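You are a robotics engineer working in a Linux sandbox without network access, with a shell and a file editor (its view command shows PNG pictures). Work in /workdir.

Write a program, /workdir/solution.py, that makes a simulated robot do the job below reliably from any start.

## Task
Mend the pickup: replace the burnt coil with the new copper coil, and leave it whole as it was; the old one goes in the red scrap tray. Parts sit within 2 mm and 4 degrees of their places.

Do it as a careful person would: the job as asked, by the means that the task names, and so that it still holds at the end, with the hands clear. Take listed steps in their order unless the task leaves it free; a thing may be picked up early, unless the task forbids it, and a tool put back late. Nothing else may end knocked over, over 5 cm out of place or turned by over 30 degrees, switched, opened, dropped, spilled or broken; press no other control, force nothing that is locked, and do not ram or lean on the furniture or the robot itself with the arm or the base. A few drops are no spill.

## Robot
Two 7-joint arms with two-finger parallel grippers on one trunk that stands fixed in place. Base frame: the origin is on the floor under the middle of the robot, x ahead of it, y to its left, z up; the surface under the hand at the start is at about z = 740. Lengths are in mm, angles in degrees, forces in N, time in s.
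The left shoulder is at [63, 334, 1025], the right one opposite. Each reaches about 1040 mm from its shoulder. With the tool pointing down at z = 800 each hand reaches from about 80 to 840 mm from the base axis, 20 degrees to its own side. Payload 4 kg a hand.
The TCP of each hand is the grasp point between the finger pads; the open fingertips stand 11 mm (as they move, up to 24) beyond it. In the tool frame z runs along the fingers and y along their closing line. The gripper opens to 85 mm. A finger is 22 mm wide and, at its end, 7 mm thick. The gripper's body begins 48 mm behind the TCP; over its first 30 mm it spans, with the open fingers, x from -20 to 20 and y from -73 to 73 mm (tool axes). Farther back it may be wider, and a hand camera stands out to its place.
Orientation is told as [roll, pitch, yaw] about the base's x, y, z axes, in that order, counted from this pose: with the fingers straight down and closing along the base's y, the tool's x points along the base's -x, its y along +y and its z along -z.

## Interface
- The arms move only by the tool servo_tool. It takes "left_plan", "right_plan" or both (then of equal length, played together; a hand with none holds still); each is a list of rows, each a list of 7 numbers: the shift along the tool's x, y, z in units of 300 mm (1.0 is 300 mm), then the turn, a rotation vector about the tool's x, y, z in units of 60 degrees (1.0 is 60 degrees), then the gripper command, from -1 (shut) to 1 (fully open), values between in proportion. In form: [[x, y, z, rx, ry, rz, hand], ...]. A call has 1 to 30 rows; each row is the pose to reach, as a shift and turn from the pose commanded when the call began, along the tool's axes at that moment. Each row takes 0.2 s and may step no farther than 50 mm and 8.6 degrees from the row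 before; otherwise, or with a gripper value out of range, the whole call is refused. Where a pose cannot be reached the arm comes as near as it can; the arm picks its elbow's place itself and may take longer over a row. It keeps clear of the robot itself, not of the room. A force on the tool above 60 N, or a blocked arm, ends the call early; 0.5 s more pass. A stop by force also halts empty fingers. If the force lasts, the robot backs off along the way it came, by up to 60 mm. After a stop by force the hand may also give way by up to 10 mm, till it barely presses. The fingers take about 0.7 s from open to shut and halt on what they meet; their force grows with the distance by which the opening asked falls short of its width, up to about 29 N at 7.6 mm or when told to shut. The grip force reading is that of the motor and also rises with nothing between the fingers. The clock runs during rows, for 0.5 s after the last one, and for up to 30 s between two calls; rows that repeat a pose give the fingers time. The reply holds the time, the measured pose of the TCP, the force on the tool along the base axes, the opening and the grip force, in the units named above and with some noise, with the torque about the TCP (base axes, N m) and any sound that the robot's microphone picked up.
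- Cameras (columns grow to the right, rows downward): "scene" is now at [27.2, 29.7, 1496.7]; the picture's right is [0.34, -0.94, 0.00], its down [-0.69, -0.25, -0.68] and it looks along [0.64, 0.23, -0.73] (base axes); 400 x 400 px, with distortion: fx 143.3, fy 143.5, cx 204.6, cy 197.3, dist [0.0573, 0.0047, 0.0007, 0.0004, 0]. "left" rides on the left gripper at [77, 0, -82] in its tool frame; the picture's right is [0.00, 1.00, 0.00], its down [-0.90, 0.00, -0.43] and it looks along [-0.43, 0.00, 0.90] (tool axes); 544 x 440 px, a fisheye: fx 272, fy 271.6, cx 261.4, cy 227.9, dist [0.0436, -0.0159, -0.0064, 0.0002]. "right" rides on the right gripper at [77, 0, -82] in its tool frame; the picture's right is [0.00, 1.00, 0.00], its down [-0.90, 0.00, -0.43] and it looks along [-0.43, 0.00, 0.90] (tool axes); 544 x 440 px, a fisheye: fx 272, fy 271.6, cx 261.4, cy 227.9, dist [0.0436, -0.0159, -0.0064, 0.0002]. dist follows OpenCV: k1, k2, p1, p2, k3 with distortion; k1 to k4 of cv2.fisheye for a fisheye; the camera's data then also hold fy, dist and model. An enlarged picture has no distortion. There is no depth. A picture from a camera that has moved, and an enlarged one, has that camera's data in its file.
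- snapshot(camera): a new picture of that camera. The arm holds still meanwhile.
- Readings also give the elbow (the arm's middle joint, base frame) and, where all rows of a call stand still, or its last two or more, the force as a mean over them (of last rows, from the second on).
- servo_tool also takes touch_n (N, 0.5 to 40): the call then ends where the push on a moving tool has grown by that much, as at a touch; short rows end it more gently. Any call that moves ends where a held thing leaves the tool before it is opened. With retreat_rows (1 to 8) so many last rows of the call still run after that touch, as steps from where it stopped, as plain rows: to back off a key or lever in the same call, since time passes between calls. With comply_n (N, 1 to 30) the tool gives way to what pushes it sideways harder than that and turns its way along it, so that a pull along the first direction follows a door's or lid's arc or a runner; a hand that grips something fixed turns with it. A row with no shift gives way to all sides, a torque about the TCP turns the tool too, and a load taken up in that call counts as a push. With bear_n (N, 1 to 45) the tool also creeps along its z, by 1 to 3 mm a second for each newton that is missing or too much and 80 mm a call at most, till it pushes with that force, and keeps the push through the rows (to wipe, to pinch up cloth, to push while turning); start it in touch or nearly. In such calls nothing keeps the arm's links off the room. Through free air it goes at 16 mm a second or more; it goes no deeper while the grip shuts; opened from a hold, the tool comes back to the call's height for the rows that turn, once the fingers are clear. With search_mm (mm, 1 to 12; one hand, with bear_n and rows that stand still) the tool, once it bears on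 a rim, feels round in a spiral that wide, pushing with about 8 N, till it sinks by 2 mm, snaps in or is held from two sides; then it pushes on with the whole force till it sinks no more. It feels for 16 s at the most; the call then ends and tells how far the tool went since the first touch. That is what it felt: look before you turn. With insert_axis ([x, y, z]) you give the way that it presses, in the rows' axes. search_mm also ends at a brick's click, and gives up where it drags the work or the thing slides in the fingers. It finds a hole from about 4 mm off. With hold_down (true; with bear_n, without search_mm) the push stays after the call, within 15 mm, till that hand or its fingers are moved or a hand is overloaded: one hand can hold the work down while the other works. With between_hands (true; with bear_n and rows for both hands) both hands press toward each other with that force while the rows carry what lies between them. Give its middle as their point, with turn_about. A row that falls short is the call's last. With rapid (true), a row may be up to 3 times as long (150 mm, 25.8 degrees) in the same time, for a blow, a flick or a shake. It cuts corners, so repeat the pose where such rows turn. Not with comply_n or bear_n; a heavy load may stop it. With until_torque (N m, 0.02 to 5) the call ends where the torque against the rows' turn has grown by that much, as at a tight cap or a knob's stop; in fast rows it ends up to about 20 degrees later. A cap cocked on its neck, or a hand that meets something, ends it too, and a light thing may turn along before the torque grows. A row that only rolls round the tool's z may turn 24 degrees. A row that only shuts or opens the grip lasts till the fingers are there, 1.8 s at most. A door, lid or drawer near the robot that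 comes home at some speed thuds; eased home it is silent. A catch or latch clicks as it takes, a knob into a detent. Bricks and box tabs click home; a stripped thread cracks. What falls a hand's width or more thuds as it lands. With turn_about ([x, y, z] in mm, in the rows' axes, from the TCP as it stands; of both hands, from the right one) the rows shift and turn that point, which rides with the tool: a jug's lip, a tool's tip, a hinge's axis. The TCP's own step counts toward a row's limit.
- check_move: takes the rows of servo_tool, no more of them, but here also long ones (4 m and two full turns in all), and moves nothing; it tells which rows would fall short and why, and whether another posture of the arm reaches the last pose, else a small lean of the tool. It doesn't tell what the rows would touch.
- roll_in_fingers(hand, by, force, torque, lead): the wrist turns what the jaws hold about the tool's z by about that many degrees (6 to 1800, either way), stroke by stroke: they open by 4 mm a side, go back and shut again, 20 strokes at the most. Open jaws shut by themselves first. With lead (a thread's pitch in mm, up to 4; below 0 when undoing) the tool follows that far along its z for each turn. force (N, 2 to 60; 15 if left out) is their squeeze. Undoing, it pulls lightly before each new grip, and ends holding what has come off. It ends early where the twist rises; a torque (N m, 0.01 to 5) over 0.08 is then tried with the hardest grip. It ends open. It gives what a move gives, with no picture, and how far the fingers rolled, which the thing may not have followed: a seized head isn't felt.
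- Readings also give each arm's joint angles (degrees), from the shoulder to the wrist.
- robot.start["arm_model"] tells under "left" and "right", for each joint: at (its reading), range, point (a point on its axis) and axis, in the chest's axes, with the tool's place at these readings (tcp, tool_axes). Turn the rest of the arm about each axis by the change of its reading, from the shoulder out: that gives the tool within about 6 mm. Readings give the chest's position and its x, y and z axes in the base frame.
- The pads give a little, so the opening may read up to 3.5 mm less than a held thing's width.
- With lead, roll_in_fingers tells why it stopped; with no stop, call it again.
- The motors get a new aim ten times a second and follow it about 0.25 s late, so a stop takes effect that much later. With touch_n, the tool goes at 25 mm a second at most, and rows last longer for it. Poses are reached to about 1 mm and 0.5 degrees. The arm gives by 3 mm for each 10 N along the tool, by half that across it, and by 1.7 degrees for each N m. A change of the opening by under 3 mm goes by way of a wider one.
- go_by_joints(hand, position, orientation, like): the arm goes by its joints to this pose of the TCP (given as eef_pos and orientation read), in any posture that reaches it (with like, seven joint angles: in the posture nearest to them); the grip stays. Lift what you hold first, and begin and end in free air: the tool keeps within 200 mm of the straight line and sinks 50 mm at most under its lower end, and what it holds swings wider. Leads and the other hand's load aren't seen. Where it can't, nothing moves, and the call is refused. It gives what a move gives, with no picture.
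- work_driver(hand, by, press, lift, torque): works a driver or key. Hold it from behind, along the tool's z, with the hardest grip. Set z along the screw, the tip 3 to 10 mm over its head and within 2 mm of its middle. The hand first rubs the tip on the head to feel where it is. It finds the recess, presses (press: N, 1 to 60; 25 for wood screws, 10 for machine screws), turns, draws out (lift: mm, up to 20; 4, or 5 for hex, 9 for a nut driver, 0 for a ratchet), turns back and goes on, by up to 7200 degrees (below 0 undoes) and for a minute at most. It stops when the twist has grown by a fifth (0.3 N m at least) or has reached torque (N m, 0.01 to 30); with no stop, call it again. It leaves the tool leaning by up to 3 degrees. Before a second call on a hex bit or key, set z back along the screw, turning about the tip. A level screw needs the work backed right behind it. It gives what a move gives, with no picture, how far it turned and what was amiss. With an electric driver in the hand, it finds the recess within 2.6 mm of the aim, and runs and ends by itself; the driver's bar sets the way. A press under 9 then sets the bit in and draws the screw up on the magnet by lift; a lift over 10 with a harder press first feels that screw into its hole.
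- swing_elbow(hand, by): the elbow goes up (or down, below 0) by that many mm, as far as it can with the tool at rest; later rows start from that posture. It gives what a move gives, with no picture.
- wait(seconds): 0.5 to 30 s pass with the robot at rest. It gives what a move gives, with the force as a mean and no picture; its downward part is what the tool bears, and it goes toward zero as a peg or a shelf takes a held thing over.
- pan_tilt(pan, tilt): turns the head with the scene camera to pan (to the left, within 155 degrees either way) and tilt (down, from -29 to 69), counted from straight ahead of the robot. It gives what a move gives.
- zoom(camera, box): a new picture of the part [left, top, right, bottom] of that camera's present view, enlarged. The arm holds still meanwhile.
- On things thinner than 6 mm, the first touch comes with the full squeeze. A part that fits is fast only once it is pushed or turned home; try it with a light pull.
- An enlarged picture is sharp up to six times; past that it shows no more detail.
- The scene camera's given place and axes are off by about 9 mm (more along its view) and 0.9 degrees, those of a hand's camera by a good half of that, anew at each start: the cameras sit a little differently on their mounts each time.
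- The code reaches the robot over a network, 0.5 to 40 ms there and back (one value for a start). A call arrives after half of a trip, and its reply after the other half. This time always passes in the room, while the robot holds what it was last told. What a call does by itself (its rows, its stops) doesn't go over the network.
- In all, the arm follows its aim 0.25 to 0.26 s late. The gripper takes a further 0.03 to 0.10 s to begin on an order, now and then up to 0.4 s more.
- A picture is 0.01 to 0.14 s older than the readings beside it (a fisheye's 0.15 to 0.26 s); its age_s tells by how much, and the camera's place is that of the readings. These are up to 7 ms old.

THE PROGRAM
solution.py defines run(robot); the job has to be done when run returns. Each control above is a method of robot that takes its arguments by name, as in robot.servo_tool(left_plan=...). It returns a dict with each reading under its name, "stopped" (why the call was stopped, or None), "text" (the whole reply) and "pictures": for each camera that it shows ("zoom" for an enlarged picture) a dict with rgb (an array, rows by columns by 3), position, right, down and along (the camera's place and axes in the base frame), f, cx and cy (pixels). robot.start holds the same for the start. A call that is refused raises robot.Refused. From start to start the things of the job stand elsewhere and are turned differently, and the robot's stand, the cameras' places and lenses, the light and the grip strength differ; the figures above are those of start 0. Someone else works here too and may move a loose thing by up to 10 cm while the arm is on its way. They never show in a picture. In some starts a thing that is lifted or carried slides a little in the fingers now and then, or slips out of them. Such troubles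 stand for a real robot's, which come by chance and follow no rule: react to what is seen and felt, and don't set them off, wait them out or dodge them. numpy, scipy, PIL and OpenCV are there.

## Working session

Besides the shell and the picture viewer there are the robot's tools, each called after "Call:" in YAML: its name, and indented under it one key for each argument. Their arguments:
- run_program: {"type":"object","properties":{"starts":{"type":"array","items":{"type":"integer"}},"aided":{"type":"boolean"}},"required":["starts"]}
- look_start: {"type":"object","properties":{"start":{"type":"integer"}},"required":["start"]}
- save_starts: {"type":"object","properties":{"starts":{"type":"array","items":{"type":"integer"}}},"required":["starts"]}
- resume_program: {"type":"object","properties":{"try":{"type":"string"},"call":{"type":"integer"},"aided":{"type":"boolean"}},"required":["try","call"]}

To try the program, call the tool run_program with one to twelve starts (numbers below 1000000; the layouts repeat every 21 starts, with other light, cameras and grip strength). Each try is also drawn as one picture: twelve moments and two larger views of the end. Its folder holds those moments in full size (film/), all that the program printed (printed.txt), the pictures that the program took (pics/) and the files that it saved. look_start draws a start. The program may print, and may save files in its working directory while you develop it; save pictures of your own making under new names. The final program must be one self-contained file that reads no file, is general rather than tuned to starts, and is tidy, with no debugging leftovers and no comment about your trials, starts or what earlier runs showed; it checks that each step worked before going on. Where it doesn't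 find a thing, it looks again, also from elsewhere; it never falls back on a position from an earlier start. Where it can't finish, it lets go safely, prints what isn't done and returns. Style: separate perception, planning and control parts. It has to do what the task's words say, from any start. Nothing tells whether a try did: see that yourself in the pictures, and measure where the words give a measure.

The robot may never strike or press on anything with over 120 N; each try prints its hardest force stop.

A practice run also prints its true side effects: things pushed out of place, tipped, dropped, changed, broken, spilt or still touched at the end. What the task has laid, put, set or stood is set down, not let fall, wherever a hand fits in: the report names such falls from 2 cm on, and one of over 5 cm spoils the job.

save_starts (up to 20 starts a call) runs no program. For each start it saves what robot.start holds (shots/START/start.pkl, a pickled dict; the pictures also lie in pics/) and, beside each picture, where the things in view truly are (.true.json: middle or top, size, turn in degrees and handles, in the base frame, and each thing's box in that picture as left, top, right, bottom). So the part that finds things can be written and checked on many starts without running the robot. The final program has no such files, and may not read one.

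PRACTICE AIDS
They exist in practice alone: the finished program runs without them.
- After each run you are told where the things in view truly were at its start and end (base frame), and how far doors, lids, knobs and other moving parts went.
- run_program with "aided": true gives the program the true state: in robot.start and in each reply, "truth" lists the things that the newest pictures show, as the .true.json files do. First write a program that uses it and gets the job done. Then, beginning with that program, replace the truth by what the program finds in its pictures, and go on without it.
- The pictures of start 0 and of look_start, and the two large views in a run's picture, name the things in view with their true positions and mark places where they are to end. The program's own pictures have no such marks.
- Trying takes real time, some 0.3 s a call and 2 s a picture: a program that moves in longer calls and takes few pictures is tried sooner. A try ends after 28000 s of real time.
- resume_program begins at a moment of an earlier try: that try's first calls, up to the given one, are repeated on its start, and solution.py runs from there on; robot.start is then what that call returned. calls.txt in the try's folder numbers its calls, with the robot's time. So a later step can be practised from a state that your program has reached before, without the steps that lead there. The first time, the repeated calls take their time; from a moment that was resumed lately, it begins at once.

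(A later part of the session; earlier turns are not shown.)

```bash
cd /workdir && ls && wc -l src/* dev/solution_v1.py && cat build.sh && cat src/a_geometry.py src/b_perception.py
```

```text
build.sh
dev
pics
runs
shots
solution.py
src
start0
   171 src/a_geometry.py
   380 src/b_perception.py
   335 src/c_planning.py
   116 src/d_control.py
   397 src/e_job.py
  1219 dev/solution_v1.py
  2618 total
#!/bin/sh
# build.sh [extra files appended for development]
cd /workdir; cat src/*.py "$@" > solution.py; python3 -m py_compile solution.py; rm -rf __pycache__
"""Mend a guitar pickup with the left arm.

The cover is pulled off and put by, the burnt coil is laid in the scrap tray, the copper coil is
slid over the six pole pins the same way round as the old one, and the cover is snapped back on.

Lengths are in mm, angles in degrees, forces in N. Poses are 4 x 4 matrices in the base frame.
A part's frame lies in the middle of its top face: x along it (to a coil's round end), z up.
"""
from dataclasses import dataclass
from itertools import product

import cv2
import numpy as np
from scipy.ndimage import maximum_filter
from scipy.optimize import least_squares, minimize
from scipy.spatial import cKDTree
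from scipy.spatial.transform import Rotation

# ----------------------------------------------------------------------------------------------
# Geometry
# ----------------------------------------------------------------------------------------------

UP = np.array([0.0, 0.0, 1.0])
FINGERS_DOWN = np.diag([-1.0, 1.0, -1.0, 1.0])
inverse = np.linalg.inv
norm = np.linalg.norm


def frame(x=0.0, y=0.0, z=0.0, rx=0.0, ry=0.0, rz=0.0):
    """The pose with this origin and this rotation vector."""
    pose = np.eye(4)
    pose[:3, :3] = Rotation.from_rotvec([rx, ry, rz], degrees=True).as_matrix()
    pose[:3, 3] = x, y, z
    return pose


def turn_of(pose):
    return Rotation.from_matrix(pose[:3, :3]).as_rotvec(degrees=True)


def yaw_of(pose):
    return np.degrees(np.arctan2(pose[1, 0], pose[0, 0]))


def tilt_of(pose):
    return np.degrees(np.arccos(np.clip(pose[2, 2], -1, 1)))


def levelled(pose):
    return frame(*pose[:3, 3], rz=yaw_of(pose))


def raised(pose, by):
    return frame(z=by) @ pose


def at_height(pose, z):
    return raised(pose, z - pose[2, 3])


def turned(pose, rotation, about):
    """The pose after a turn (rotation vector, base axes) about a point."""
    return frame(*about, *rotation) @ frame(*-about) @ pose


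def apply(pose, points):
    return np.asarray(points, float) @ pose[:3, :3].T + pose[:3, 3]


def unit(vectors):
    return vectors / np.maximum(norm(vectors, axis=-1, keepdims=True), 1e-9)


def wrapped(angle):
    return (angle + 180) % 360 - 180


def facing(pose, yaw):
    """The pose as it is or end for end, whichever points more nearly along yaw."""
    return pose if abs(wrapped(yaw_of(pose) - yaw)) <= 90 else pose @ frame(rz=180)


def apart(first, second):
    """Distance and angle between two poses."""
    change = inverse(first) @ second
    return norm(change[:3, 3]), norm(turn_of(change))


def block_corners(size):
    """The corners of a block, from the middle of its top face."""
    return np.array(list(product((-0.5, 0.5), (-0.5, 0.5), (-1, 0)))) * size


# ----------------------------------------------------------------------------------------------
# The things of the job
# ----------------------------------------------------------------------------------------------

PIN_PITCH = 10.4
PIN_ROW = (np.arange(6) - 2.5) * PIN_PITCH


class Part:
    """A block with rounded corners, and the points and normals of the edges seen from above.

    shade is the range of its brightness beside the holes, as a share of the bench's; sunk is how
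    far the holes lie under its top.
    """

    def __init__(self, name, size, corners, fillet=0.0, hole=0.0, shade=(0.8, 9.0), sunk=0.0):
        self.name, self.fillet, self.hole, self.shade, self.sunk = name, fillet, hole, shade, sunk
        self.length, self.width, self.height = size
        self.symmetric = corners[0] == corners[1]
        outline = self._outline(corners)
        edges = np.array(outline + (self._rims() if hole else []))
        self.on_hole = np.arange(len(edges)) >= len(outline)
        self.on_end = ~self.on_hole & (abs(edges[:, 0]) > self.length / 2 - 15)
        self.points = np.column_stack([edges[:, :2], -sunk * self.on_hole])
        self.normals = np.pad(edges[:, 2:], ((0, 0), (0, 1)))

    def _outline(self, corners):
        half_x, half_y, spacing = self.length / 2, self.width / 2, self.length / 40
        edges = []
        for (end, radius), side in product(zip((-1, 1), corners), (-1, 1)):
            corner_x, corner_y = half_x - radius, half_y - radius
            quarter = [(x, half_y, 0, 1) for x in np.arange(spacing / 2, corner_x, spacing)]
            quarter += [(half_x, y, 1, 0) for y in np.arange(spacing / 2, corner_y, spacing)]
            for angle in np.arange(spacing / radius / 3, np.pi / 2, spacing / radius / 1.5):
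                c, s = np.cos(angle), np.sin(angle)
                quarter.append((corner_x + radius * c, corner_y + radius * s, c, s))
            edges += [(end * x, side * y, end * nx, side * ny) for x, y, nx, ny in quarter]
        return edges

    def _rims(self):
        angles = np.linspace(0, 2 * np.pi, 16, endpoint=False)
        return [(x + self.hole / 2 * c, self.hole / 2 * s, c, s)
                for x in PIN_ROW for c, s in zip(np.cos(angles), np.sin(angles))]

    def corners(self):
        return block_corners((self.length, self.width, self.height))

    def layer(self, depth):
        """Points spread over the block's level section at this depth."""
        return np.array(list(product(np.linspace(-self.length / 2, self.length / 2, 9),
                                     np.linspace(-self.width / 2, self.width / 2, 5), (-depth,))))

    def contour(self, eye):
        """The edge points; a rounded-off outline is moved to its silhouette as seen from eye."""
        if not self.fillet:
            return self.points
        upper = self.points - self.fillet * (self.normals + UP)
        away = np.sum((upper - eye) * self.normals, axis=1, keepdims=True) + self.fillet
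        centres = np.where(away > 0, upper, upper - (self.height - 2 * self.fillet) * UP)
        silhouette = centres + self.fillet * unit(abs(eye[2]) * self.normals + away * UP)
        return np.where(self.on_hole[:, None], self.points, silhouette)


COVER = Part("cover", (87.0, 37.0, 19.2), (3.0, 3.0), fillet=3.0, hole=5.4)
UPTURNED_COVER = Part("cover", (87.0, 37.0, 19.2), (3.0, 3.0), fillet=3.0, hole=5.4,
                      shade=(0.4, 1.0), sunk=17.0)
NEW_COIL = Part("copper coil", (80.0, 30.0, 14.0), (7.5, 15.0), hole=5.8)
OLD_COIL = Part("burnt coil", (80.0, 30.0, 14.0), (7.5, 15.0), hole=5.8, shade=(0.0, 0.8))
TRAY = Part("scrap tray", (125.0, 85.0, 22.0), (8.0, 8.0), fillet=3.0)

TRAY_WALL, TRAY_FLOOR = 3.0, 4.0

# Heights over the bench of the pickup's base plate and pin tops, and the blocks that make up the
# bare pickup in its jig: length, width, height.
PLATE_HEIGHT, PIN_HEIGHT = 30.0, 47.5
JIG_BLOCKS = ((144, 24, 8), (100, 44, 14), (92, 37, PLATE_HEIGHT), (110, 18, 37),
              (57, 5, PIN_HEIGHT))


# ----------------------------------------------------------------------------------------------
# Perception
# ----------------------------------------------------------------------------------------------

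NOMINAL_MOUNT = frame(77, 0, -81, ry=-25.5) @ frame(rz=90)
MOUNT_SPREAD = np.array([4, 4, 8, 0.5, 0.5, 0.5])

# How far a fit may take a part from its first guess: x, y, z and the turns about them.
LEVEL = np.array([30, 30, 30, 0.001, 0.001, 20])
FREE = np.array([30, 30, 30, 10, 10, 20])
GRIPPED = np.array([10, 1, 10, 0.5, 10, 1])
SEATED = np.array([1, 1, 3, 0.3, 0.3, 0.5])


class View:
    """A picture of the hand camera, with the pose of the tool that carried it."""

    def __init__(self, picture, tool, mount):
        self.image = cv2.GaussianBlur(np.asarray(picture["rgb"], np.float32), (0, 0), 0.8)
        self.focal = np.array([picture["f"], picture.get("fy", picture["f"])], float)
        self.centre = np.array([picture["cx"], picture["cy"]], float)
        self.tool, self.mount = tool, mount
        self.fisheye = picture.get("model") == "fisheye"
        if self.fisheye:
            self.angles = np.linspace(0, 1.3, 400)
            self.radii = self.angles * np.polyval([*picture["dist"][::-1], 1], self.angles ** 2)

    @property
    def camera(self):
        return self.tool @ self.mount

    def pixels_of(self, local):
        """Where points given in the camera's frame lie in the picture."""
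        if self.fisheye:
            angle = np.arctan2(norm(local[..., :2], axis=-1), local[..., 2])
            plane = unit(local[..., :2]) * np.interp(angle, self.angles, self.radii)[..., None]
        else:
            plane = local[..., :2] / np.maximum(local[..., 2:], 1.0)
        return plane * self.focal + self.centre

    def project(self, points):
        return self.pixels_of(apply(inverse(self.camera), points))

    def rays(self, pixels):
        plane = (np.asarray(pixels, float) - self.centre) / self.focal
        if self.fisheye:
            angle = np.interp(norm(plane, axis=-1), self.radii, self.angles)
            plane = unit(plane) * np.tan(angle)[..., None]
        local = np.concatenate([plane, np.ones_like(plane[..., :1])], axis=-1)
        return unit(local) @ self.camera[:3, :3].T

    def on_plane(self, pixels, z):
        rays, eye = self.rays(pixels), self.camera[:3, 3]
        return eye + rays * (z - eye[2]) / np.minimum(rays[..., 2:], -0.05)

    def scale_at(self, point):
        """Pixels to a millimetre."""
        return self.focal[0] / norm(point - self.camera[:3, 3])

    def shows(self, pixels, margin=2):
        size = np.array(self.image.shape[1::-1])
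        return np.all((pixels >= margin) & (pixels < size - 1 - margin), axis=-1)

    def sample(self, pixels, image=None):
        """The picture's values at a list or a grid of pixels."""
        grid = np.float32(pixels if pixels.ndim == 3 else pixels[None])
        values = cv2.remap(self.image if image is None else image, grid, None, cv2.INTER_CUBIC,
                           borderMode=cv2.BORDER_REPLICATE)
        return values if pixels.ndim == 3 else values[0]


@dataclass
class Edges:
    """Points of a part, and the edges found for them in a picture."""
    points: np.ndarray
    pixels: np.ndarray
    normals: np.ndarray
    found: np.ndarray

    def misses(self, view, part_in_camera):
        drawn = view.pixels_of(apply(part_in_camera, self.points))
        return np.sum((drawn - self.pixels) * self.normals, axis=1) * self.found


@dataclass
class Sighting:
    """A part's pose, and the shares of its ends' outline and its holes that a picture bears out."""
    look: Part
    pose: np.ndarray
    outline: float
    holes: float

    @property
    def score(self):
        return self.outline + self.holes

    @property
    def sure(self):
        return self.score > 1.35


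def draw_part(view, part, pose):
    """A part's contour points, with their pixels and their normals in the picture."""
    points = part.contour((inverse(pose) @ view.camera)[:3, 3])
    pixels = view.project(apply(pose, points))
    along = unit(view.project(apply(pose, points + 0.1 * np.cross(UP, part.normals))) - pixels)
    return points, pixels, along[:, ::-1] * [-1, 1]


def find_edges(view, part, pose, reach):
    """Look across each edge of a part, up to reach pixels either way, for a step in the picture."""
    points, pixels, normals = draw_part(view, part, pose)
    offsets = np.arange(-np.ceil(reach) - 1, np.ceil(reach) + 1.1, 0.5)
    profile = view.sample(pixels[:, None] + normals[:, None] * offsets[:, None])
    slope, offsets = profile[:, 2:] - profile[:, :-2], offsets[1:-1]
    step = np.where(part.on_hole[:, None], slope.mean(axis=2), norm(slope, axis=2) / np.sqrt(3))
    before, middle, after = step[:, :-2], step[:, 1:-1], step[:, 2:]
    peaks = np.where((middle >= before) & (middle > after) & (middle > 1.5), middle, 0)
    best = np.arange(len(points)), np.argmax(peaks * np.exp(-(offsets[1:-1] / reach) ** 2), axis=1)
    bend = np.minimum(before[best] - 2 * middle[best] + after[best], -1e-6)
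    shift = offsets[1:-1][best[1]] + 0.25 * np.clip((before[best] - after[best]) / bend, -1, 1)
    return Edges(points, pixels + normals * shift[:, None], normals,
                 (peaks[best] > 0) & view.shows(pixels))


def softened(misses, scale):
    """Misses made to count for little once they are well over scale."""
    return np.sign(misses) * np.sqrt(np.log1p((misses / scale) ** 2))


def fit_part(view, part, guess, spread, slack=2.0):
    """Draw a part onto its edges in a picture, from a guess that is within slack of them."""
    scale = view.scale_at(guess[:3, 3])
    in_camera = inverse(view.camera) @ guess
    change = np.zeros(6)
    for reach in np.maximum(np.array([slack, slack / 2, slack / 4, 0.3]) * scale, 1.5):
        edges = find_edges(view, part, guess @ frame(*change * spread), reach)

        def errors(trial):
            misses = edges.misses(view, in_camera @ frame(*trial * spread))
            return np.r_[softened(misses, reach / 4), 2 * trial]

        change = least_squares(errors, change, x_scale="jac", max_nfev=12).x
    pose = guess @ frame(*change * spread)
    edges = find_edges(view, part, pose, max(0.6 * scale, 2.5))
    misses = edges.misses(view, inverse(view.camera) @ pose)
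    face_on = unit(view.camera[:3, 3] - pose[:3, 3]) @ pose[:3, 2] > 0.35
    met = face_on & edges.found & (abs(misses) < max(0.2 * scale, 0.8))
    return Sighting(part, pose, met[part.on_end].mean(), met[part.on_hole].mean())


def fit_either_way(view, part, guess, spread, slack=2.0):
    """The better fit of a part as guessed or end for end."""
    turns = (0,) if part.symmetric else (0, 180)
    fits = [fit_part(view, part, guess @ frame(rz=turn), spread, slack) for turn in turns]
    return max(fits, key=lambda fit: fit.score)


def dark_spots(view, diameter):
    """Middles of the round dark spots of about this many pixels."""
    shade = np.log(view.image.mean(axis=2) + 25)
    sigma = max(diameter / 3.3, 1.0)
    smooth = cv2.GaussianBlur(shade, (0, 0), sigma)
    xx, yy, xy = (cv2.Sobel(smooth, -1, dx, dy) / 4 for dx, dy in ((2, 0), (0, 2), (1, 1)))
    depth = sigma ** 2 * ((xx + yy) / 2 - np.hypot((xx - yy) / 2, xy))
    peaks = (depth == maximum_filter(depth, int(2 * sigma) * 2 + 1)) & (depth > 0.02)
    spots = []
    for row, column in np.argwhere(peaks[1:-1, 1:-1]) + 1:
        patch = depth[row - 1:row + 2, column - 1:column + 2]
        shifts = [(a - c) / min(2 * (a - 2 * b + c), -1e-9) for a, b, c in (patch[1], patch[:, 1])]
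        spots.append(np.add((column, row), shifts))
    return np.reshape(spots, (-1, 2))


def hole_rows(view, z):
    """The pixels of each row of six evenly spaced holes that lies at about this height."""
    middle = view.on_plane(np.array(view.image.shape[1::-1]) / 2, z)
    spots = dark_spots(view, NEW_COIL.hole * view.scale_at(middle))
    if len(spots) < 6:
        return []
    places = view.on_plane(spots, z)
    tree, rows = cKDTree(places), {}
    for pair in tree.query_pairs(1.6 * PIN_PITCH):
        for row in (list(pair), list(pair[::-1])):
            while len(row) < 6:
                step = places[row[-1]] - places[row[-2]]
                miss, following = tree.query(places[row[-1]] + step)
                if miss > 0.25 * norm(step):
                    break
                row.append(following)
            if len(row) == 6:
                rows[frozenset(row)] = spots[row]
    return list(rows.values())


def row_pose(view, pixels, slope=0.0):
    """The pose of a row of holes that rises at this angle; their pitch tells how far off it is."""
    eye = view.camera[:3, 3]
    rays = view.on_plane(pixels, eye[2] - 1) - eye
    spacing, middle = np.polyfit(PIN_ROW, rays, 1)
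    gain, offset = np.polyfit(PIN_ROW, rays * PIN_ROW[:, None] * np.sin(np.radians(slope)), 1)
    depth = np.roots([spacing @ spacing, -2 * spacing @ gain, gain @ gain - 1]).real.max()
    x, y, _ = depth * spacing - gain
    return frame(*eye + depth * middle - offset, rz=np.degrees(np.arctan2(y, x))) @ frame(ry=-slope)


def calibrate(views, poses):
    """The camera's mount and the cover's pose that agree best with several views of the cover."""
    guess = levelled(poses[-1])
    edges = [find_edges(view, COVER, facing(pose, yaw_of(guess)), 2.0)
             for view, pose in zip(views, poses)]

    def unpack(trial):
        return NOMINAL_MOUNT @ frame(*trial[:6]), guess @ frame(*trial[6:9], rz=trial[9])

    def misses(trial):
        mount, cover = unpack(trial)
        return np.concatenate([found.misses(view, inverse(view.tool @ mount) @ cover)[found.found]
                               for view, found in zip(views, edges)])

    solution = np.zeros(10)
    for scale in (100, 3, 0.8):
        solution = least_squares(
            lambda trial: np.r_[softened(misses(trial), scale), 3 * trial[:6] / MOUNT_SPREAD],
            solution).x
    return *unpack(solution), np.median(abs(misses(solution)))


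def balanced(view):
    """The picture's red, green and blue as shares of those of the grey bench."""
    colours = view.image[::3, ::3].reshape(-1, 3)
    greys = colours[(colours.max(axis=1) < 1.4 * colours.min(axis=1)) & (colours[:, 1] > 60)]
    bench = np.median(greys if len(greys) > 200 else colours, axis=0)
    return np.moveaxis((view.image + 3) / (bench + 3), 2, 0)


def best_of(sightings):
    """The best of the sightings that are sure, or None."""
    return max((seen for seen in sightings if seen and seen.sure),
               key=lambda seen: seen.score, default=None)


def level_if_level(view, seen):
    """The sighting fitted anew as lying level, unless the picture shows a clear tilt."""
    level = fit_part(view, seen.look, levelled(seen.pose), LEVEL, slack=1)
    return level if tilt_of(seen.pose) < 2 or level.score > seen.score - 0.05 else seen


def has_shade_of(view, part, row):
    """Whether the face round a row of holes at this pose is as dark or light as the part's."""
    face = view.project(apply(row, list(product(PIN_ROW, (-7, 7), (0,)))))
    darkest, lightest = part.shade
    return darkest <= np.median(view.sample(face, balanced(view)[1].copy())) < lightest


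def fit_to_row(view, part, row):
    """A part's best fit to a row of holes: about level or, in an enlarged picture, tilted."""
    fits = []
    for slope, roll in product((0, -15, 15, -30, 30), (0, -20, 20, -40, 40)):
        guess = row_pose(view, row, slope) @ frame(rx=roll) @ frame(z=part.sunk)
        fits.append(fit_either_way(view, part, guess, FREE))
        if view.fisheye or fits[-1].score > 1.6:
            break
    return max(fits, key=lambda fit: fit.score)


def find_part(view, part, bench_z, far_x=np.inf):
    """Find the cover or a coil anywhere short of far_x, by its holes, shade and outline."""
    sought = (COVER, UPTURNED_COVER) if part is COVER else (part,)
    sightings = []
    for row in hole_rows(view, bench_z + 30):
        guess = row_pose(view, row)
        if guess[0, 3] > far_x or not -40 < guess[2, 3] - bench_z < 100:
            continue
        alike = [look for look in (COVER, UPTURNED_COVER, NEW_COIL, OLD_COIL)
                 if has_shade_of(view, look, guess)]
        as_other = max((fit_either_way(view, look, raised(guess, look.sunk), FREE).score
                        for look in alike if look not in sought), default=0)
        if as_other < 1.7:
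            fits = [fit_to_row(view, look, row) for look in alike if look in sought]
            sightings += [seen for seen in fits if seen.score > as_other]
    seen = best_of(sightings)
    return seen and level_if_level(view, seen)


def confirm_part(view, part, guess):
    """The exact pose of a part that lies about where it is thought to; None if it does not."""
    seen = best_of(fit_either_way(view, part, guess, FREE, slack) for slack in (1.5, 4))
    return seen and level_if_level(view, seen)


def find_on_pins(view, part, seat):
    """A part on its seat, either way round. Pins fill the holes, so its outline has to do."""
    seen = max((fit_part(view, part, seat @ frame(rz=turn), SEATED, slack)
                for turn in (0, 180) for slack in (0.8, 2)), key=lambda fit: fit.outline)
    return seen if seen.outline > 0.6 else None


def find_in_fingers(view, part, expected):
    """A held part, which may have slid or swung between the pads."""
    slides = product(range(-12, 13, 4), range(-12, 5, 4), range(-32, 33, 8))
    for x, z, swing in sorted(slides, key=lambda slide: norm(np.multiply(slide, (1, 1, 0.4)))):
        rough = fit_part(view, part, expected @ frame(x, 0, z, ry=swing), GRIPPED)
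        if rough.holes > 0.5:
            holes_along = [rough.pose @ frame(x=holes * PIN_PITCH) for holes in (-1, 0, 1)]
            seen = best_of(fit_part(view, part, guess, GRIPPED, slack=1) for guess in holes_along)
            if seen:
                return seen
    return None


def tray_red(view):
    """How much of each pixel's surroundings has the red of the tray."""
    red, green, blue = balanced(view)
    mask = (red > 2 * green) & (green - blue < 0.15 * (red - blue)) & (red > 0.2)
    return cv2.GaussianBlur(np.float32(mask), (0, 0), 1.5)


def patches(mask):
    """The outline, as columns and rows, of each patch of a mask."""
    found, _ = cv2.findContours(np.uint8(mask), cv2.RETR_EXTERNAL, cv2.CHAIN_APPROX_NONE)
    return [outline[:, 0] for outline in found]


def without_specks(mask):
    return cv2.morphologyEx(np.uint8(mask), cv2.MORPH_OPEN, np.ones((5, 5))) > 0


def find_tray(view, bench_z, last=None):
    """The tray: the pose at which its silhouette has red inside and none outside."""
    redness, rim = tray_red(view), bench_z + TRAY.height

    def shares(place, offsets):
        pose = frame(*place[:2], rim, rz=place[2])
        contour = TRAY.contour((inverse(pose) @ view.camera)[:3, 3])
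        pixels = view.project(apply(pose, contour + np.multiply.outer(offsets, TRAY.normals)))
        return np.mean(view.sample(pixels, redness) * view.shows(pixels), axis=1)

    guesses = [] if last is None else [(*last[:2, 3], yaw_of(last))]
    for patch in patches(redness > 0.5):
        middle, sides, angle = cv2.minAreaRect(np.float32(view.on_plane(patch, rim)[:, :2]))
        if TRAY.width / 3 < min(sides) and max(sides) < 1.6 * TRAY.length:
            guesses += [(*middle, angle), (*middle, angle + 90)]
    sightings = []
    for guess in guesses:
        place = minimize(lambda trial: shares(trial, (-9, -4, -1, 1, 4, 9)) @ (-1, -1, -1, 2, 2, 2),
                         guess, method="Nelder-Mead",
                         options=dict(initial_simplex=guess + 8 * np.eye(4, 3), xatol=0.2)).x
        inside, outside = shares(place, (-4, 4))
        if inside > 0.5 and outside < 0.05:
            pose = frame(*place[:2], rim, rz=place[2])
            sightings.append(Sighting(TRAY, pose, inside, 1 - outside))
    return max(sightings, key=lambda seen: seen.score, default=None)


def bench_grey(view):
    """Which pixels have the grey of the bench, in light or in shadow."""
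    red, green, blue = np.log(balanced(view))
    return (abs(red - green) + abs(blue - green) < 0.18) & (green > -0.8)


def plain_bench(view, places):
    """Which places of a level grid show as bare bench: even and grey."""
    shade = cv2.GaussianBlur(np.log(view.image[..., 1] + 3), (0, 0), 1.0)
    slope = np.hypot(cv2.Sobel(shade, -1, 1, 0), cv2.Sobel(shade, -1, 0, 1)) / 8
    plain, pixels = np.float32(bench_grey(view) & (slope < 0.025)), view.project(places)
    return (view.sample(pixels, plain) > 0.5) & view.shows(pixels)


def find_strays(view, places, was_bare):
    """Level poses along the patches of a part's size that have turned up on bare bench."""
    pixels, poses = view.project(places), []
    odd = (view.sample(pixels, tray_red(view) + bench_grey(view)) < 0.4) & view.shows(pixels)
    for patch in patches(without_specks(odd & was_bare)):
        outline = places[patch[:, 1], patch[:, 0]]
        middle, sides, angle = cv2.minAreaRect(np.float32(outline[:, :2]))
        if 0.6 < max(sides) / COVER.length < 1.4 and min(sides) < 1.6 * COVER.width:
            poses.append(frame(*middle, outline[0, 2], rz=angle + 90 * (sides[0] < sides[1])))
    return poses
```

```bash
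cd /workdir && cat src/c_planning.py src/d_control.py
```

```text
# ----------------------------------------------------------------------------------------------
# Planning
# ----------------------------------------------------------------------------------------------

SHOULDER = np.array([63.0, 334.0, 1025.0])
ARM_LENGTH, WRIST_TO_TCP = 723.0, 309.0
READY_POSITION = (480.0, 310.0, 1060.0)
NOMINAL_BENCH_Z = 740.0
FULL_OPENING = 85.0
CLUTTER_HEIGHT = 40.0
HEADROOM = 10.0
MOST_LEAN = 25.0
EASY_REACH = 420.0

# The work area ends at the leaflet, whose drawings are not to be taken for parts.
ROOM_BEHIND_JIG = 150.0

# Sections of a finger: height over its tip, half its width, its thickness outward of the pad.
FINGER_SECTIONS = ((0, 11, 7), (7, 11, 7), (7, 8, 11), (12, 8, 13), (20, 11, 7), (25, 8, 13),
                   (38, 14, 14), (41, 14, 28), (60, 20, 33), (95, 20, 47))


def tip_length(opening):
    """How far the fingertips stand beyond the TCP."""
    return np.interp(opening, (0, 30, 37, 45, 60, 85), (24, 23.6, 23, 21.8, 18.9, 11))


def hand_points(opening):
    """Points on the fingers and under the camera, in the tool's frame."""
    points = [(x, side * (opening / 2 + y), tip_length(opening) - height)
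              for height, half_width, thickness in FINGER_SECTIONS for side in (-1, 1)
              for x in np.linspace(-half_width, half_width, 7)
              for y in np.linspace(0, thickness, 4)]
    return np.array(points + list(product((40, 70, 100), (-22, 0, 22), (-62,))))


def tool_pose(position, yaw, lean=0.0):
    """The tool pointing down, or with its fingers swung ahead by lean."""
    return frame(*position, ry=-lean) @ frame(rz=yaw) @ FINGERS_DOWN


def swung(point, lean):
    """The tool with its fingertips at a point, its camera to the left and its wrist leaned right."""
    return frame(*point, rx=lean) @ frame(rz=270) @ FINGERS_DOWN @ frame(z=-25)


def split_tool(tool):
    """A tool pose as position, lean (a level rotation vector) and yaw.

    The yaw runs from 0 to 360, since the wrist's stop lies near 0: poses that are blended in this
    form never turn through it.
    """
    x, y, z, w = Rotation.from_matrix((tool @ FINGERS_DOWN)[:3, :3]).as_quat()
    yaw = np.degrees(2 * np.arctan2(z, w)) % 360
    return np.r_[tool[:3, 3], turn_of(tool @ FINGERS_DOWN @ frame(rz=-yaw))[:2], yaw]


def straight_path(start, goal, step, turn=7.0):
    """Tool poses from start (left out) to goal, no farther apart than step and turn."""
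    first, last = split_tool(start), split_tool(goal)
    change = last - first
    count = int(np.ceil(max(norm(change[:3]) / step, norm(change[3:]) / turn, 1)))
    return [frame(*blend[:5]) @ frame(rz=blend[5]) @ FINGERS_DOWN
            for blend in np.linspace(first, last, count + 1)[1:]]


def in_reach(tool):
    return norm(apply(tool, (0, 0, -WRIST_TO_TCP)) - SHOULDER) <= ARM_LENGTH


def leaned_into_reach(tool):
    """The pose, leaned about the fingertips as little as lets the arm reach it."""
    tips = apply(tool, (0, 0, 20))
    axis = unit(np.cross(tips - SHOULDER, UP))
    for lean in np.arange(0, 35, 0.5):
        leaned = turned(tool, lean * axis, tips)
        if in_reach(leaned):
            break
    return leaned


def wrist_strain(tool):
    """How far the wrist is turned from the middle of its range."""
    x, y, _ = tool[:3, 3] - SHOULDER
    return abs(split_tool(tool)[5] - 180 - np.degrees(np.arctan2(y, x)))


def survey_poses(near=None):
    """Poses from which the camera overlooks the bench, those over a given place first."""
    places = [(600, 300, 180), (480, 300, 180), (600, 170, 150), (660, 360, 200)]
    if near is not None:
        x, y = near[0, 3], min(near[1, 3], SHOULDER[1] + 60)
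        places = [(x - 50, y, 180), (x - 10, y + 30, 110)] + places
    return [leaned_into_reach(tool_pose((x, y, NOMINAL_BENCH_Z + 240), yaw, lean=15))
            for x, y, yaw in places]


def calibration_poses(cover):
    """Views of the cover that differ enough in turn and lean to show how the camera sits."""
    stances = (((-30, 0, 65), 180, 25), ((-20, 0, 55), 90, 20), ((0, 10, 42), 90, 0),
               ((-40, 0, 42), 180, 0), ((-20, 0, 55), 270, 20), ((0, 0, 42), 270, 0))
    return [leaned_into_reach(tool_pose(cover[:3, 3] + offset, yaw, lean))
            for offset, yaw, lean in stances]


def squared_by_pads(in_hand):
    """A part's pose in the tool's frame once the pads have centred it and turned it square."""
    along = unit(in_hand[:3, 0] * (1, 0, 1))
    across = np.array([0, np.sign(in_hand[1, 1]), 0])
    squared = frame(*in_hand[:3, 3] * (1, 0, 1))
    squared[:3, :3] = np.column_stack([along, across, np.cross(along, across)])
    return squared


@dataclass
class Grasp:
    tool: np.ndarray
    opening: float
    gap: float
    cost: float


class Bench:
    """What is known of the bench: the pickup's seat, where each loose part lies, and clutter."""
    CELL, CORNER, CELLS = 2.0, np.array([250.0, -100.0]), (360, 420)

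    def __init__(self, cover):
        self.z = cover[2, 3] - COVER.height - PLATE_HEIGHT
        self.far_x = cover[0, 3] + ROOM_BEHIND_JIG
        coil = raised(cover, OLD_COIL.height - COVER.height)
        self.places = {COVER: cover, OLD_COIL: coil}
        self.seats = {COVER: cover, OLD_COIL: coil, NEW_COIL: coil}
        self.looks = {part: part for part in self.seats}
        self.bare = np.zeros(self.CELLS, bool)
        self.to_clutter = np.full(self.CELLS, np.inf)

    def note(self, part, seen):
        """Note a sighting; a part with two like ends is taken to have turned the short way."""
        pose = seen.pose
        if part.symmetric and part in self.places:
            pose = facing(pose, yaw_of(self.places[part]))
        self.places[part], self.looks[part] = pose, seen.look

    def middle(self, part):
        return apply(self.places[part], (0, 0, -part.height / 2))

    def off_seat(self, part):
        """How far a part is from its seat on the pins."""
        return apart(self.places[part], self.seats[part])[0]

    def is_home(self, part):
        distance, angle = apart(self.places[part], self.seats[part])
        return distance < 1.6 and angle < 3

    def in_tray(self, part):
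        corners = apply(inverse(self.places[TRAY]) @ self.places[part], part.corners())
        return bool(np.all(abs(corners[:, :2]) < (TRAY.length / 2 + 4, TRAY.width / 2 + 4))
                    and corners[:, 2].max() < 3)

    def grid(self, height=0.0):
        cells = np.moveaxis(np.indices(self.CELLS), 0, 2)
        return np.dstack([self.CORNER + self.CELL * cells, np.full(self.CELLS, self.z + height)])

    def hidden(self, view, blocks, margin, height=0.0):
        """Which places of the grid lie behind some blocks in a picture, or within margin."""
        mask = np.zeros(self.CELLS, np.uint8)
        for pose, size in blocks:
            pixels = view.project(apply(pose, block_corners(size)))
            cells = (view.on_plane(pixels, self.z + height)[:, :2] - self.CORNER) / self.CELL
            cv2.fillConvexPoly(mask, cv2.convexHull(np.int32(np.rint(cells[:, ::-1]))), 1)
        return self.distances(mask > 0) <= margin

    def distances(self, mask):
        return self.CELL * cv2.distanceTransform(np.uint8(~mask), cv2.DIST_L2, 5)

    def map_clutter(self):
        beyond = self.grid()[..., 0] > self.far_x
        self.to_clutter = self.distances(without_specks(~self.bare) | beyond)

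    def note_clutter(self, view):
        """Count as clutter all that no picture has shown to be bare bench or a known thing."""
        self.bare |= plain_bench(view, self.grid()) | self.hidden(view, self.blocks(), 14)
        self.map_clutter()

    def note_on_edge(self, view, part):
        """Take a new patch near a lost part's last place for that part standing on edge."""
        places, last = self.grid(part.width / 2), self.places[part]
        others = self.blocks(part, TRAY)
        was_bare = ((self.to_clutter > 8) & ~self.hidden(view, others, 5, part.width / 2)
                    & (norm(places[..., :2] - last[:2, 3], axis=2) < 140))
        strays = find_strays(view, places, was_bare)
        if strays:
            nearest = min(strays, key=lambda pose: apart(pose, last)[0])
            self.places[part] = (facing(nearest, yaw_of(last))
                                 @ frame(y=-part.height / 2, rx=90))
        return bool(strays)

    def note_taken(self, spot):
        """Count a spot as cluttered where something was felt."""
        self.bare &= norm(self.grid()[..., :2] - spot[:2, 3], axis=2) > 20
        self.map_clutter()

    def blocks(self, *without):
        """The known things as blocks: the pose of the top face, and the size."""
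        blocks = [(at_height(self.seats[COVER], self.z + size[2]), size) for size in JIG_BLOCKS]
        for part, pose in self.places.items():
            length, width, height = part.length, part.width, part.height
            if part in without:
                continue
            if part is TRAY:
                blocks.append((raised(pose, TRAY_FLOOR - height), (length, width, TRAY_FLOOR)))
                for side in (-0.5, 0.5):
                    blocks += [
                        (pose @ frame(x=side * (length - TRAY_WALL)), (TRAY_WALL, width, height)),
                        (pose @ frame(y=side * (width - TRAY_WALL)), (length, TRAY_WALL, height))]
            else:
                blocks.append((pose, (length, width, height)))
        return blocks

    def clutter_gaps(self, points):
        cells = np.clip((points[:, :2] - self.CORNER) / self.CELL, 0, np.array(self.CELLS) - 1)
        return self.to_clutter[tuple(np.rint(cells).astype(int).T)]

    def gaps(self, points, without=None):
        """How far each point is from the nearest known thing; below 0 inside one."""
        gaps = np.inf
        for pose, size in self.blocks(without):
            beyond = abs(apply(inverse(pose), points) + size[2] / 2 * UP) - np.array(size) / 2
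            outside = norm(np.maximum(beyond, 0), axis=1)
            gaps = np.minimum(gaps, outside + np.minimum(beyond.max(axis=1), 0))
        return gaps

    def rise_to_clear(self, points, without=None, berth=8.0):
        """How far points must rise to be level with the highest thing that may be near them.

        Loose things get moved, so the height of the tallest of them holds everywhere.
        """
        floor = self.z + np.where(self.clutter_gaps(points) < berth, CLUTTER_HEIGHT, TRAY.height)
        for pose, size in self.blocks(without):
            level = inverse(levelled(pose))
            corners, local = apply(level @ pose, block_corners(size)), apply(level, points)
            near = (local > corners.min(axis=0) - berth) & (local < corners.max(axis=0) + berth)
            top = pose[2, 3] + corners[:, 2].max()
            floor = np.where(near[:, 0] & near[:, 1], np.maximum(floor, top), floor)
        return np.max(floor - points[:, 2])

    def route(self, start, goal, body, held=None, step=18.0):
        """A path that keeps the body's points just over all things: up, across and down."""
        level = [start] + straight_path(start, goal, step)
        heights = np.array([pose[2, 3] + HEADROOM + self.rise_to_clear(apply(pose, body), held)
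                            for pose in level])
        heights = maximum_filter(heights, 3)
        heights[[0, -1]] = np.maximum(heights[[0, -1]], (start[2, 3], goal[2, 3]))
        order = np.arange(len(level))
        heights = np.max(heights - step * abs(order[:, None] - order), axis=1)
        if not held:
            heights = np.maximum(heights, [pose[2, 3] for pose in level])
        marks = [start, *map(leaned_into_reach, map(at_height, level, heights)), goal]
        return [pose for first, second in zip(marks, marks[1:]) if max(apart(first, second)) > 0.01
                for pose in straight_path(first, second, 1.5 * step, turn=8.0)] or [goal]

    def above(self, tool, body, held=None, least=0.0):
        """The tool's pose raised by least or more, till the body's points are over all things."""
        rise = self.rise_to_clear(apply(tool, body), held) + HEADROOM
        return leaned_into_reach(raised(tool, max(rise, least)))

    def grasp(self, part, avoid=()):
        """The best grasp across a part: deep, central and wide, as far as its neighbours allow."""
        def shortfall(choice):
            along, aside, shallower, play = choice
            return abs(along) / 8 + abs(aside) + shallower + (7 - play) / 2

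        place = self.places[part]
        excess = max(tilt_of(place) - MOST_LEAN, 0)
        place = turned(place, excess * unit(np.cross(place[:3, 2], UP)), self.middle(part))
        depth = part.height - tip_length(part.width) - max(part.fillet, 1.5)
        choices = product((0, -8, 8, -16, 16, -22, 22), (0, -1.5, 1.5), (0, 3, 6), (7, 5, 3))
        best = None
        for choice, turn in product(sorted(choices, key=shortfall), (0, 180)):
            if best and shortfall(choice) >= best.cost:
                break
            along, aside, shallower, play = choice
            tool = leaned_into_reach(
                place @ frame(along, aside, shallower - depth, rz=turn) @ FINGERS_DOWN)
            opening = part.width + 2 * play
            points = apply(tool, np.vstack([hand_points(opening), hand_points(part.width)]))
            gap = min(self.gaps(points, part).min(), points[:, 2].min() - self.z + 2)
            cost = (shortfall(choice) + 8 * max(2 - gap, 0)
                    + wrist_strain(tool) / 90 + max(wrist_strain(tool) - 130, 0)
                    + (self.clutter_gaps(points).min() < 5)
                    + 6 * sum(apart(tool, other)[0] < 3 for other in avoid))
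            if not best or cost < best.cost:
                best = Grasp(tool, opening, gap, cost)
        return best

    def drag(self, part):
        """The pose of the shut fingers on a part, and the shift that draws it into the open."""
        def cost(shift):
            gaps = [np.minimum(self.gaps(points, part), self.clutter_gaps(points))
                    for points in np.linspace(body, body + shift, 8)]
            scrape = max(min(gaps[0].min(), 2) - np.min(gaps), 0)
            topples = abs(unit(shift) @ place[:3, 2])
            return norm(shift) / 40 + 2 * scrape - np.minimum(gaps[-1], 20).mean() - 10 * topples

        place = self.places[part]
        body = apply(place, part.layer(part.height / 2))
        shifts = [apply(frame(rz=yaw_of(place) + angle), (length, 0, 0))
                  for angle, length in product(range(0, 360, 30), (25, 50, 80))]
        tools = [tool_pose((*self.middle(part)[:2], self.z + tip_length(0)), yaw_of(place) + turn)
                 for turn in (0, 180)]
        return leaned_into_reach(min(tools, key=wrist_strain)), min(shifts, key=cost)

    def free_spot(self, part, near, leeway=0.0):
        """A level pose for a part near another, on bench that is bare round it and to its left."""
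        places = self.grid()[::4, ::4].reshape(-1, 3)
        room = np.min([np.minimum(self.gaps(points, part), self.clutter_gaps(points))
                       for points in (places, places + (0, leeway, 0))], axis=0)
        stretch = norm(places[:, :2] - SHOULDER[:2], axis=1)
        cost = (2 * norm(places[:, :2] - near[:2, 3], axis=1) + 40 * np.maximum(75 - room, 0)
                + 0.5 * stretch + 40 * np.maximum(stretch - (ARM_LENGTH - 40), 0))
        x, y, _ = places[np.argmin(cost)]
        return frame(x, y, self.z + part.height, rz=yaw_of(near))

    def turning_spot(self, part, in_hand):
        """A pose for a held part within easy reach, with room for the hand to swing round it."""
        near = swung((SHOULDER[0] + EASY_REACH, self.seats[COVER][1, 3] - 40, self.z), 0)
        return self.free_spot(part, near @ in_hand, leeway=100)

    def tray_spot(self, in_hand):
        """The pose of the burnt coil along the middle of the tray that suits the wrist."""
        spot = at_height(self.places[TRAY], self.z + TRAY_FLOOR + OLD_COIL.height)
        return min((spot, spot @ frame(rz=180)),
                   key=lambda pose: wrist_strain(pose @ inverse(in_hand)))


# ----------------------------------------------------------------------------------------------
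# Control
# ----------------------------------------------------------------------------------------------

class Mishap(Exception):
    """A step went wrong; it may be tried again."""


class Arm:
    """The left arm with its gripper and camera."""

    def __init__(self, robot):
        self.robot = robot
        self.reading = robot.start
        self.lens = robot.start["pictures"]["left"]
        self.mount = NOMINAL_MOUNT
        self.opening = FULL_OPENING
        self.last_sound = ""

    @property
    def tool(self):
        turn = Rotation.from_euler("xyz", self.reading["left_orientation"], degrees=True)
        return frame(*self.reading["left_eef_pos"], *turn.as_rotvec(degrees=True)) @ FINGERS_DOWN

    @property
    def width(self):
        return self.reading["left_gripper_width"]

    @property
    def lost_hold(self):
        return "left the tool" in str(self.reading["stopped"])

    def play(self, shifts, **options):
        """Play poses given in the tool's present frame; tells whether the call was stopped."""
        grip = 2 * self.opening / FULL_OPENING - 1
        rows = [[*map(float, np.r_[shift[:3, 3] / 300, turn_of(shift) / 60, grip])]
                for shift in shifts]
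        self.reading = self.robot.servo_tool(left_plan=rows, **options)
        for line in self.reading["text"].splitlines():
            if line.startswith("heard:"):
                self.last_sound = line
        return bool(self.reading["stopped"])

    def follow(self, path, **options):
        """Move the tool along a path and let it settle; tells whether it was stopped."""
        path = list(path) + [path[-1]] * 2
        for first in range(0, len(path), 20):
            here = inverse(self.tool)
            if max(np.divide(apart(self.tool, path[first]), (49, 8.5))) > 1:
                path[first:first + 1] = straight_path(self.tool, path[first], 25)
            if self.play([here @ pose for pose in path[first:first + 20]], **options):
                return True
        return False

    def go(self, goal, step=10.0, **options):
        return self.follow(straight_path(self.tool, goal, step), **options)

    def feel(self, goal, force):
        """Creep to a pose; tells whether the tool met something on the way."""
        return self.go(goal, step=1.5, touch_n=force)

    def press(self, z, force):
        """Push straight down till the tool stands firm at about this height, or will not move."""
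        for _ in range(3):
            self.feel(at_height(self.tool, z - 8), force)
            if self.tool[2, 3] < z + 0.8:
                return

    def settle(self, goal, within):
        """Aim at a pose again till the tool stands that close to it sideways."""
        for _ in range(6):
            miss = apply(self.tool, (0, 0, 20)) - apply(goal, (0, 0, 20))
            if norm(miss[:2]) < within and abs(miss[2]) < 1 and apart(self.tool, goal)[1] < 0.4:
                return
            if self.go(goal, touch_n=8):
                return

    def go_by_joints(self, goal):
        """Take up a pose with the elbow high and the wrist in the middle of its range."""
        turn = Rotation.from_matrix((goal @ FINGERS_DOWN)[:3, :3]).as_euler("xyz", degrees=True)
        self.reading = self.robot.go_by_joints(
            hand="left", position=goal[:3, 3].tolist(), orientation=turn.tolist(),
            like=[0, 30, 0, 80, 0, 60, 0])

    def rest(self, rows=3, **options):
        return self.play([np.eye(4)] * rows, **options)

    def set_opening(self, opening):
        if opening != self.opening:
            self.opening = opening
            self.rest(5)

    def snapshot(self):
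        return View(self.robot.snapshot(camera="left")["pictures"]["left"], self.tool, self.mount)

    def close_up(self, points, margin):
        """An enlarged picture of some points and what lies within margin of them."""
        whole = View(self.lens, self.tool, self.mount)
        pixels, size = whole.project(points), np.array(whole.image.shape[1::-1])
        half = np.ptp(pixels, axis=0).max() / 2 + margin * whole.scale_at(points.mean(axis=0))
        half = np.clip(half, 46, 160)
        middle = np.clip((pixels.min(axis=0) + pixels.max(axis=0)) / 2, half, size - half)
        box = [int(edge) for edge in (*middle - half, *middle + half)]
        picture = self.robot.zoom(camera="left", box=box)["pictures"]["zoom"]
        return View(picture, self.tool, self.mount)


def stow_right_arm(robot):
    """Put the idle arm on its own side, clear of the working one."""
    _, y, z = robot.start["right_eef_pos"]
    if y > -300:
        yaw = 45 if robot.start["right_joint angles"][6] > 0 else -45
        robot.go_by_joints(hand="right", position=[400, -330, max(z, 1060)],
                           orientation=[0, 0, yaw])
```

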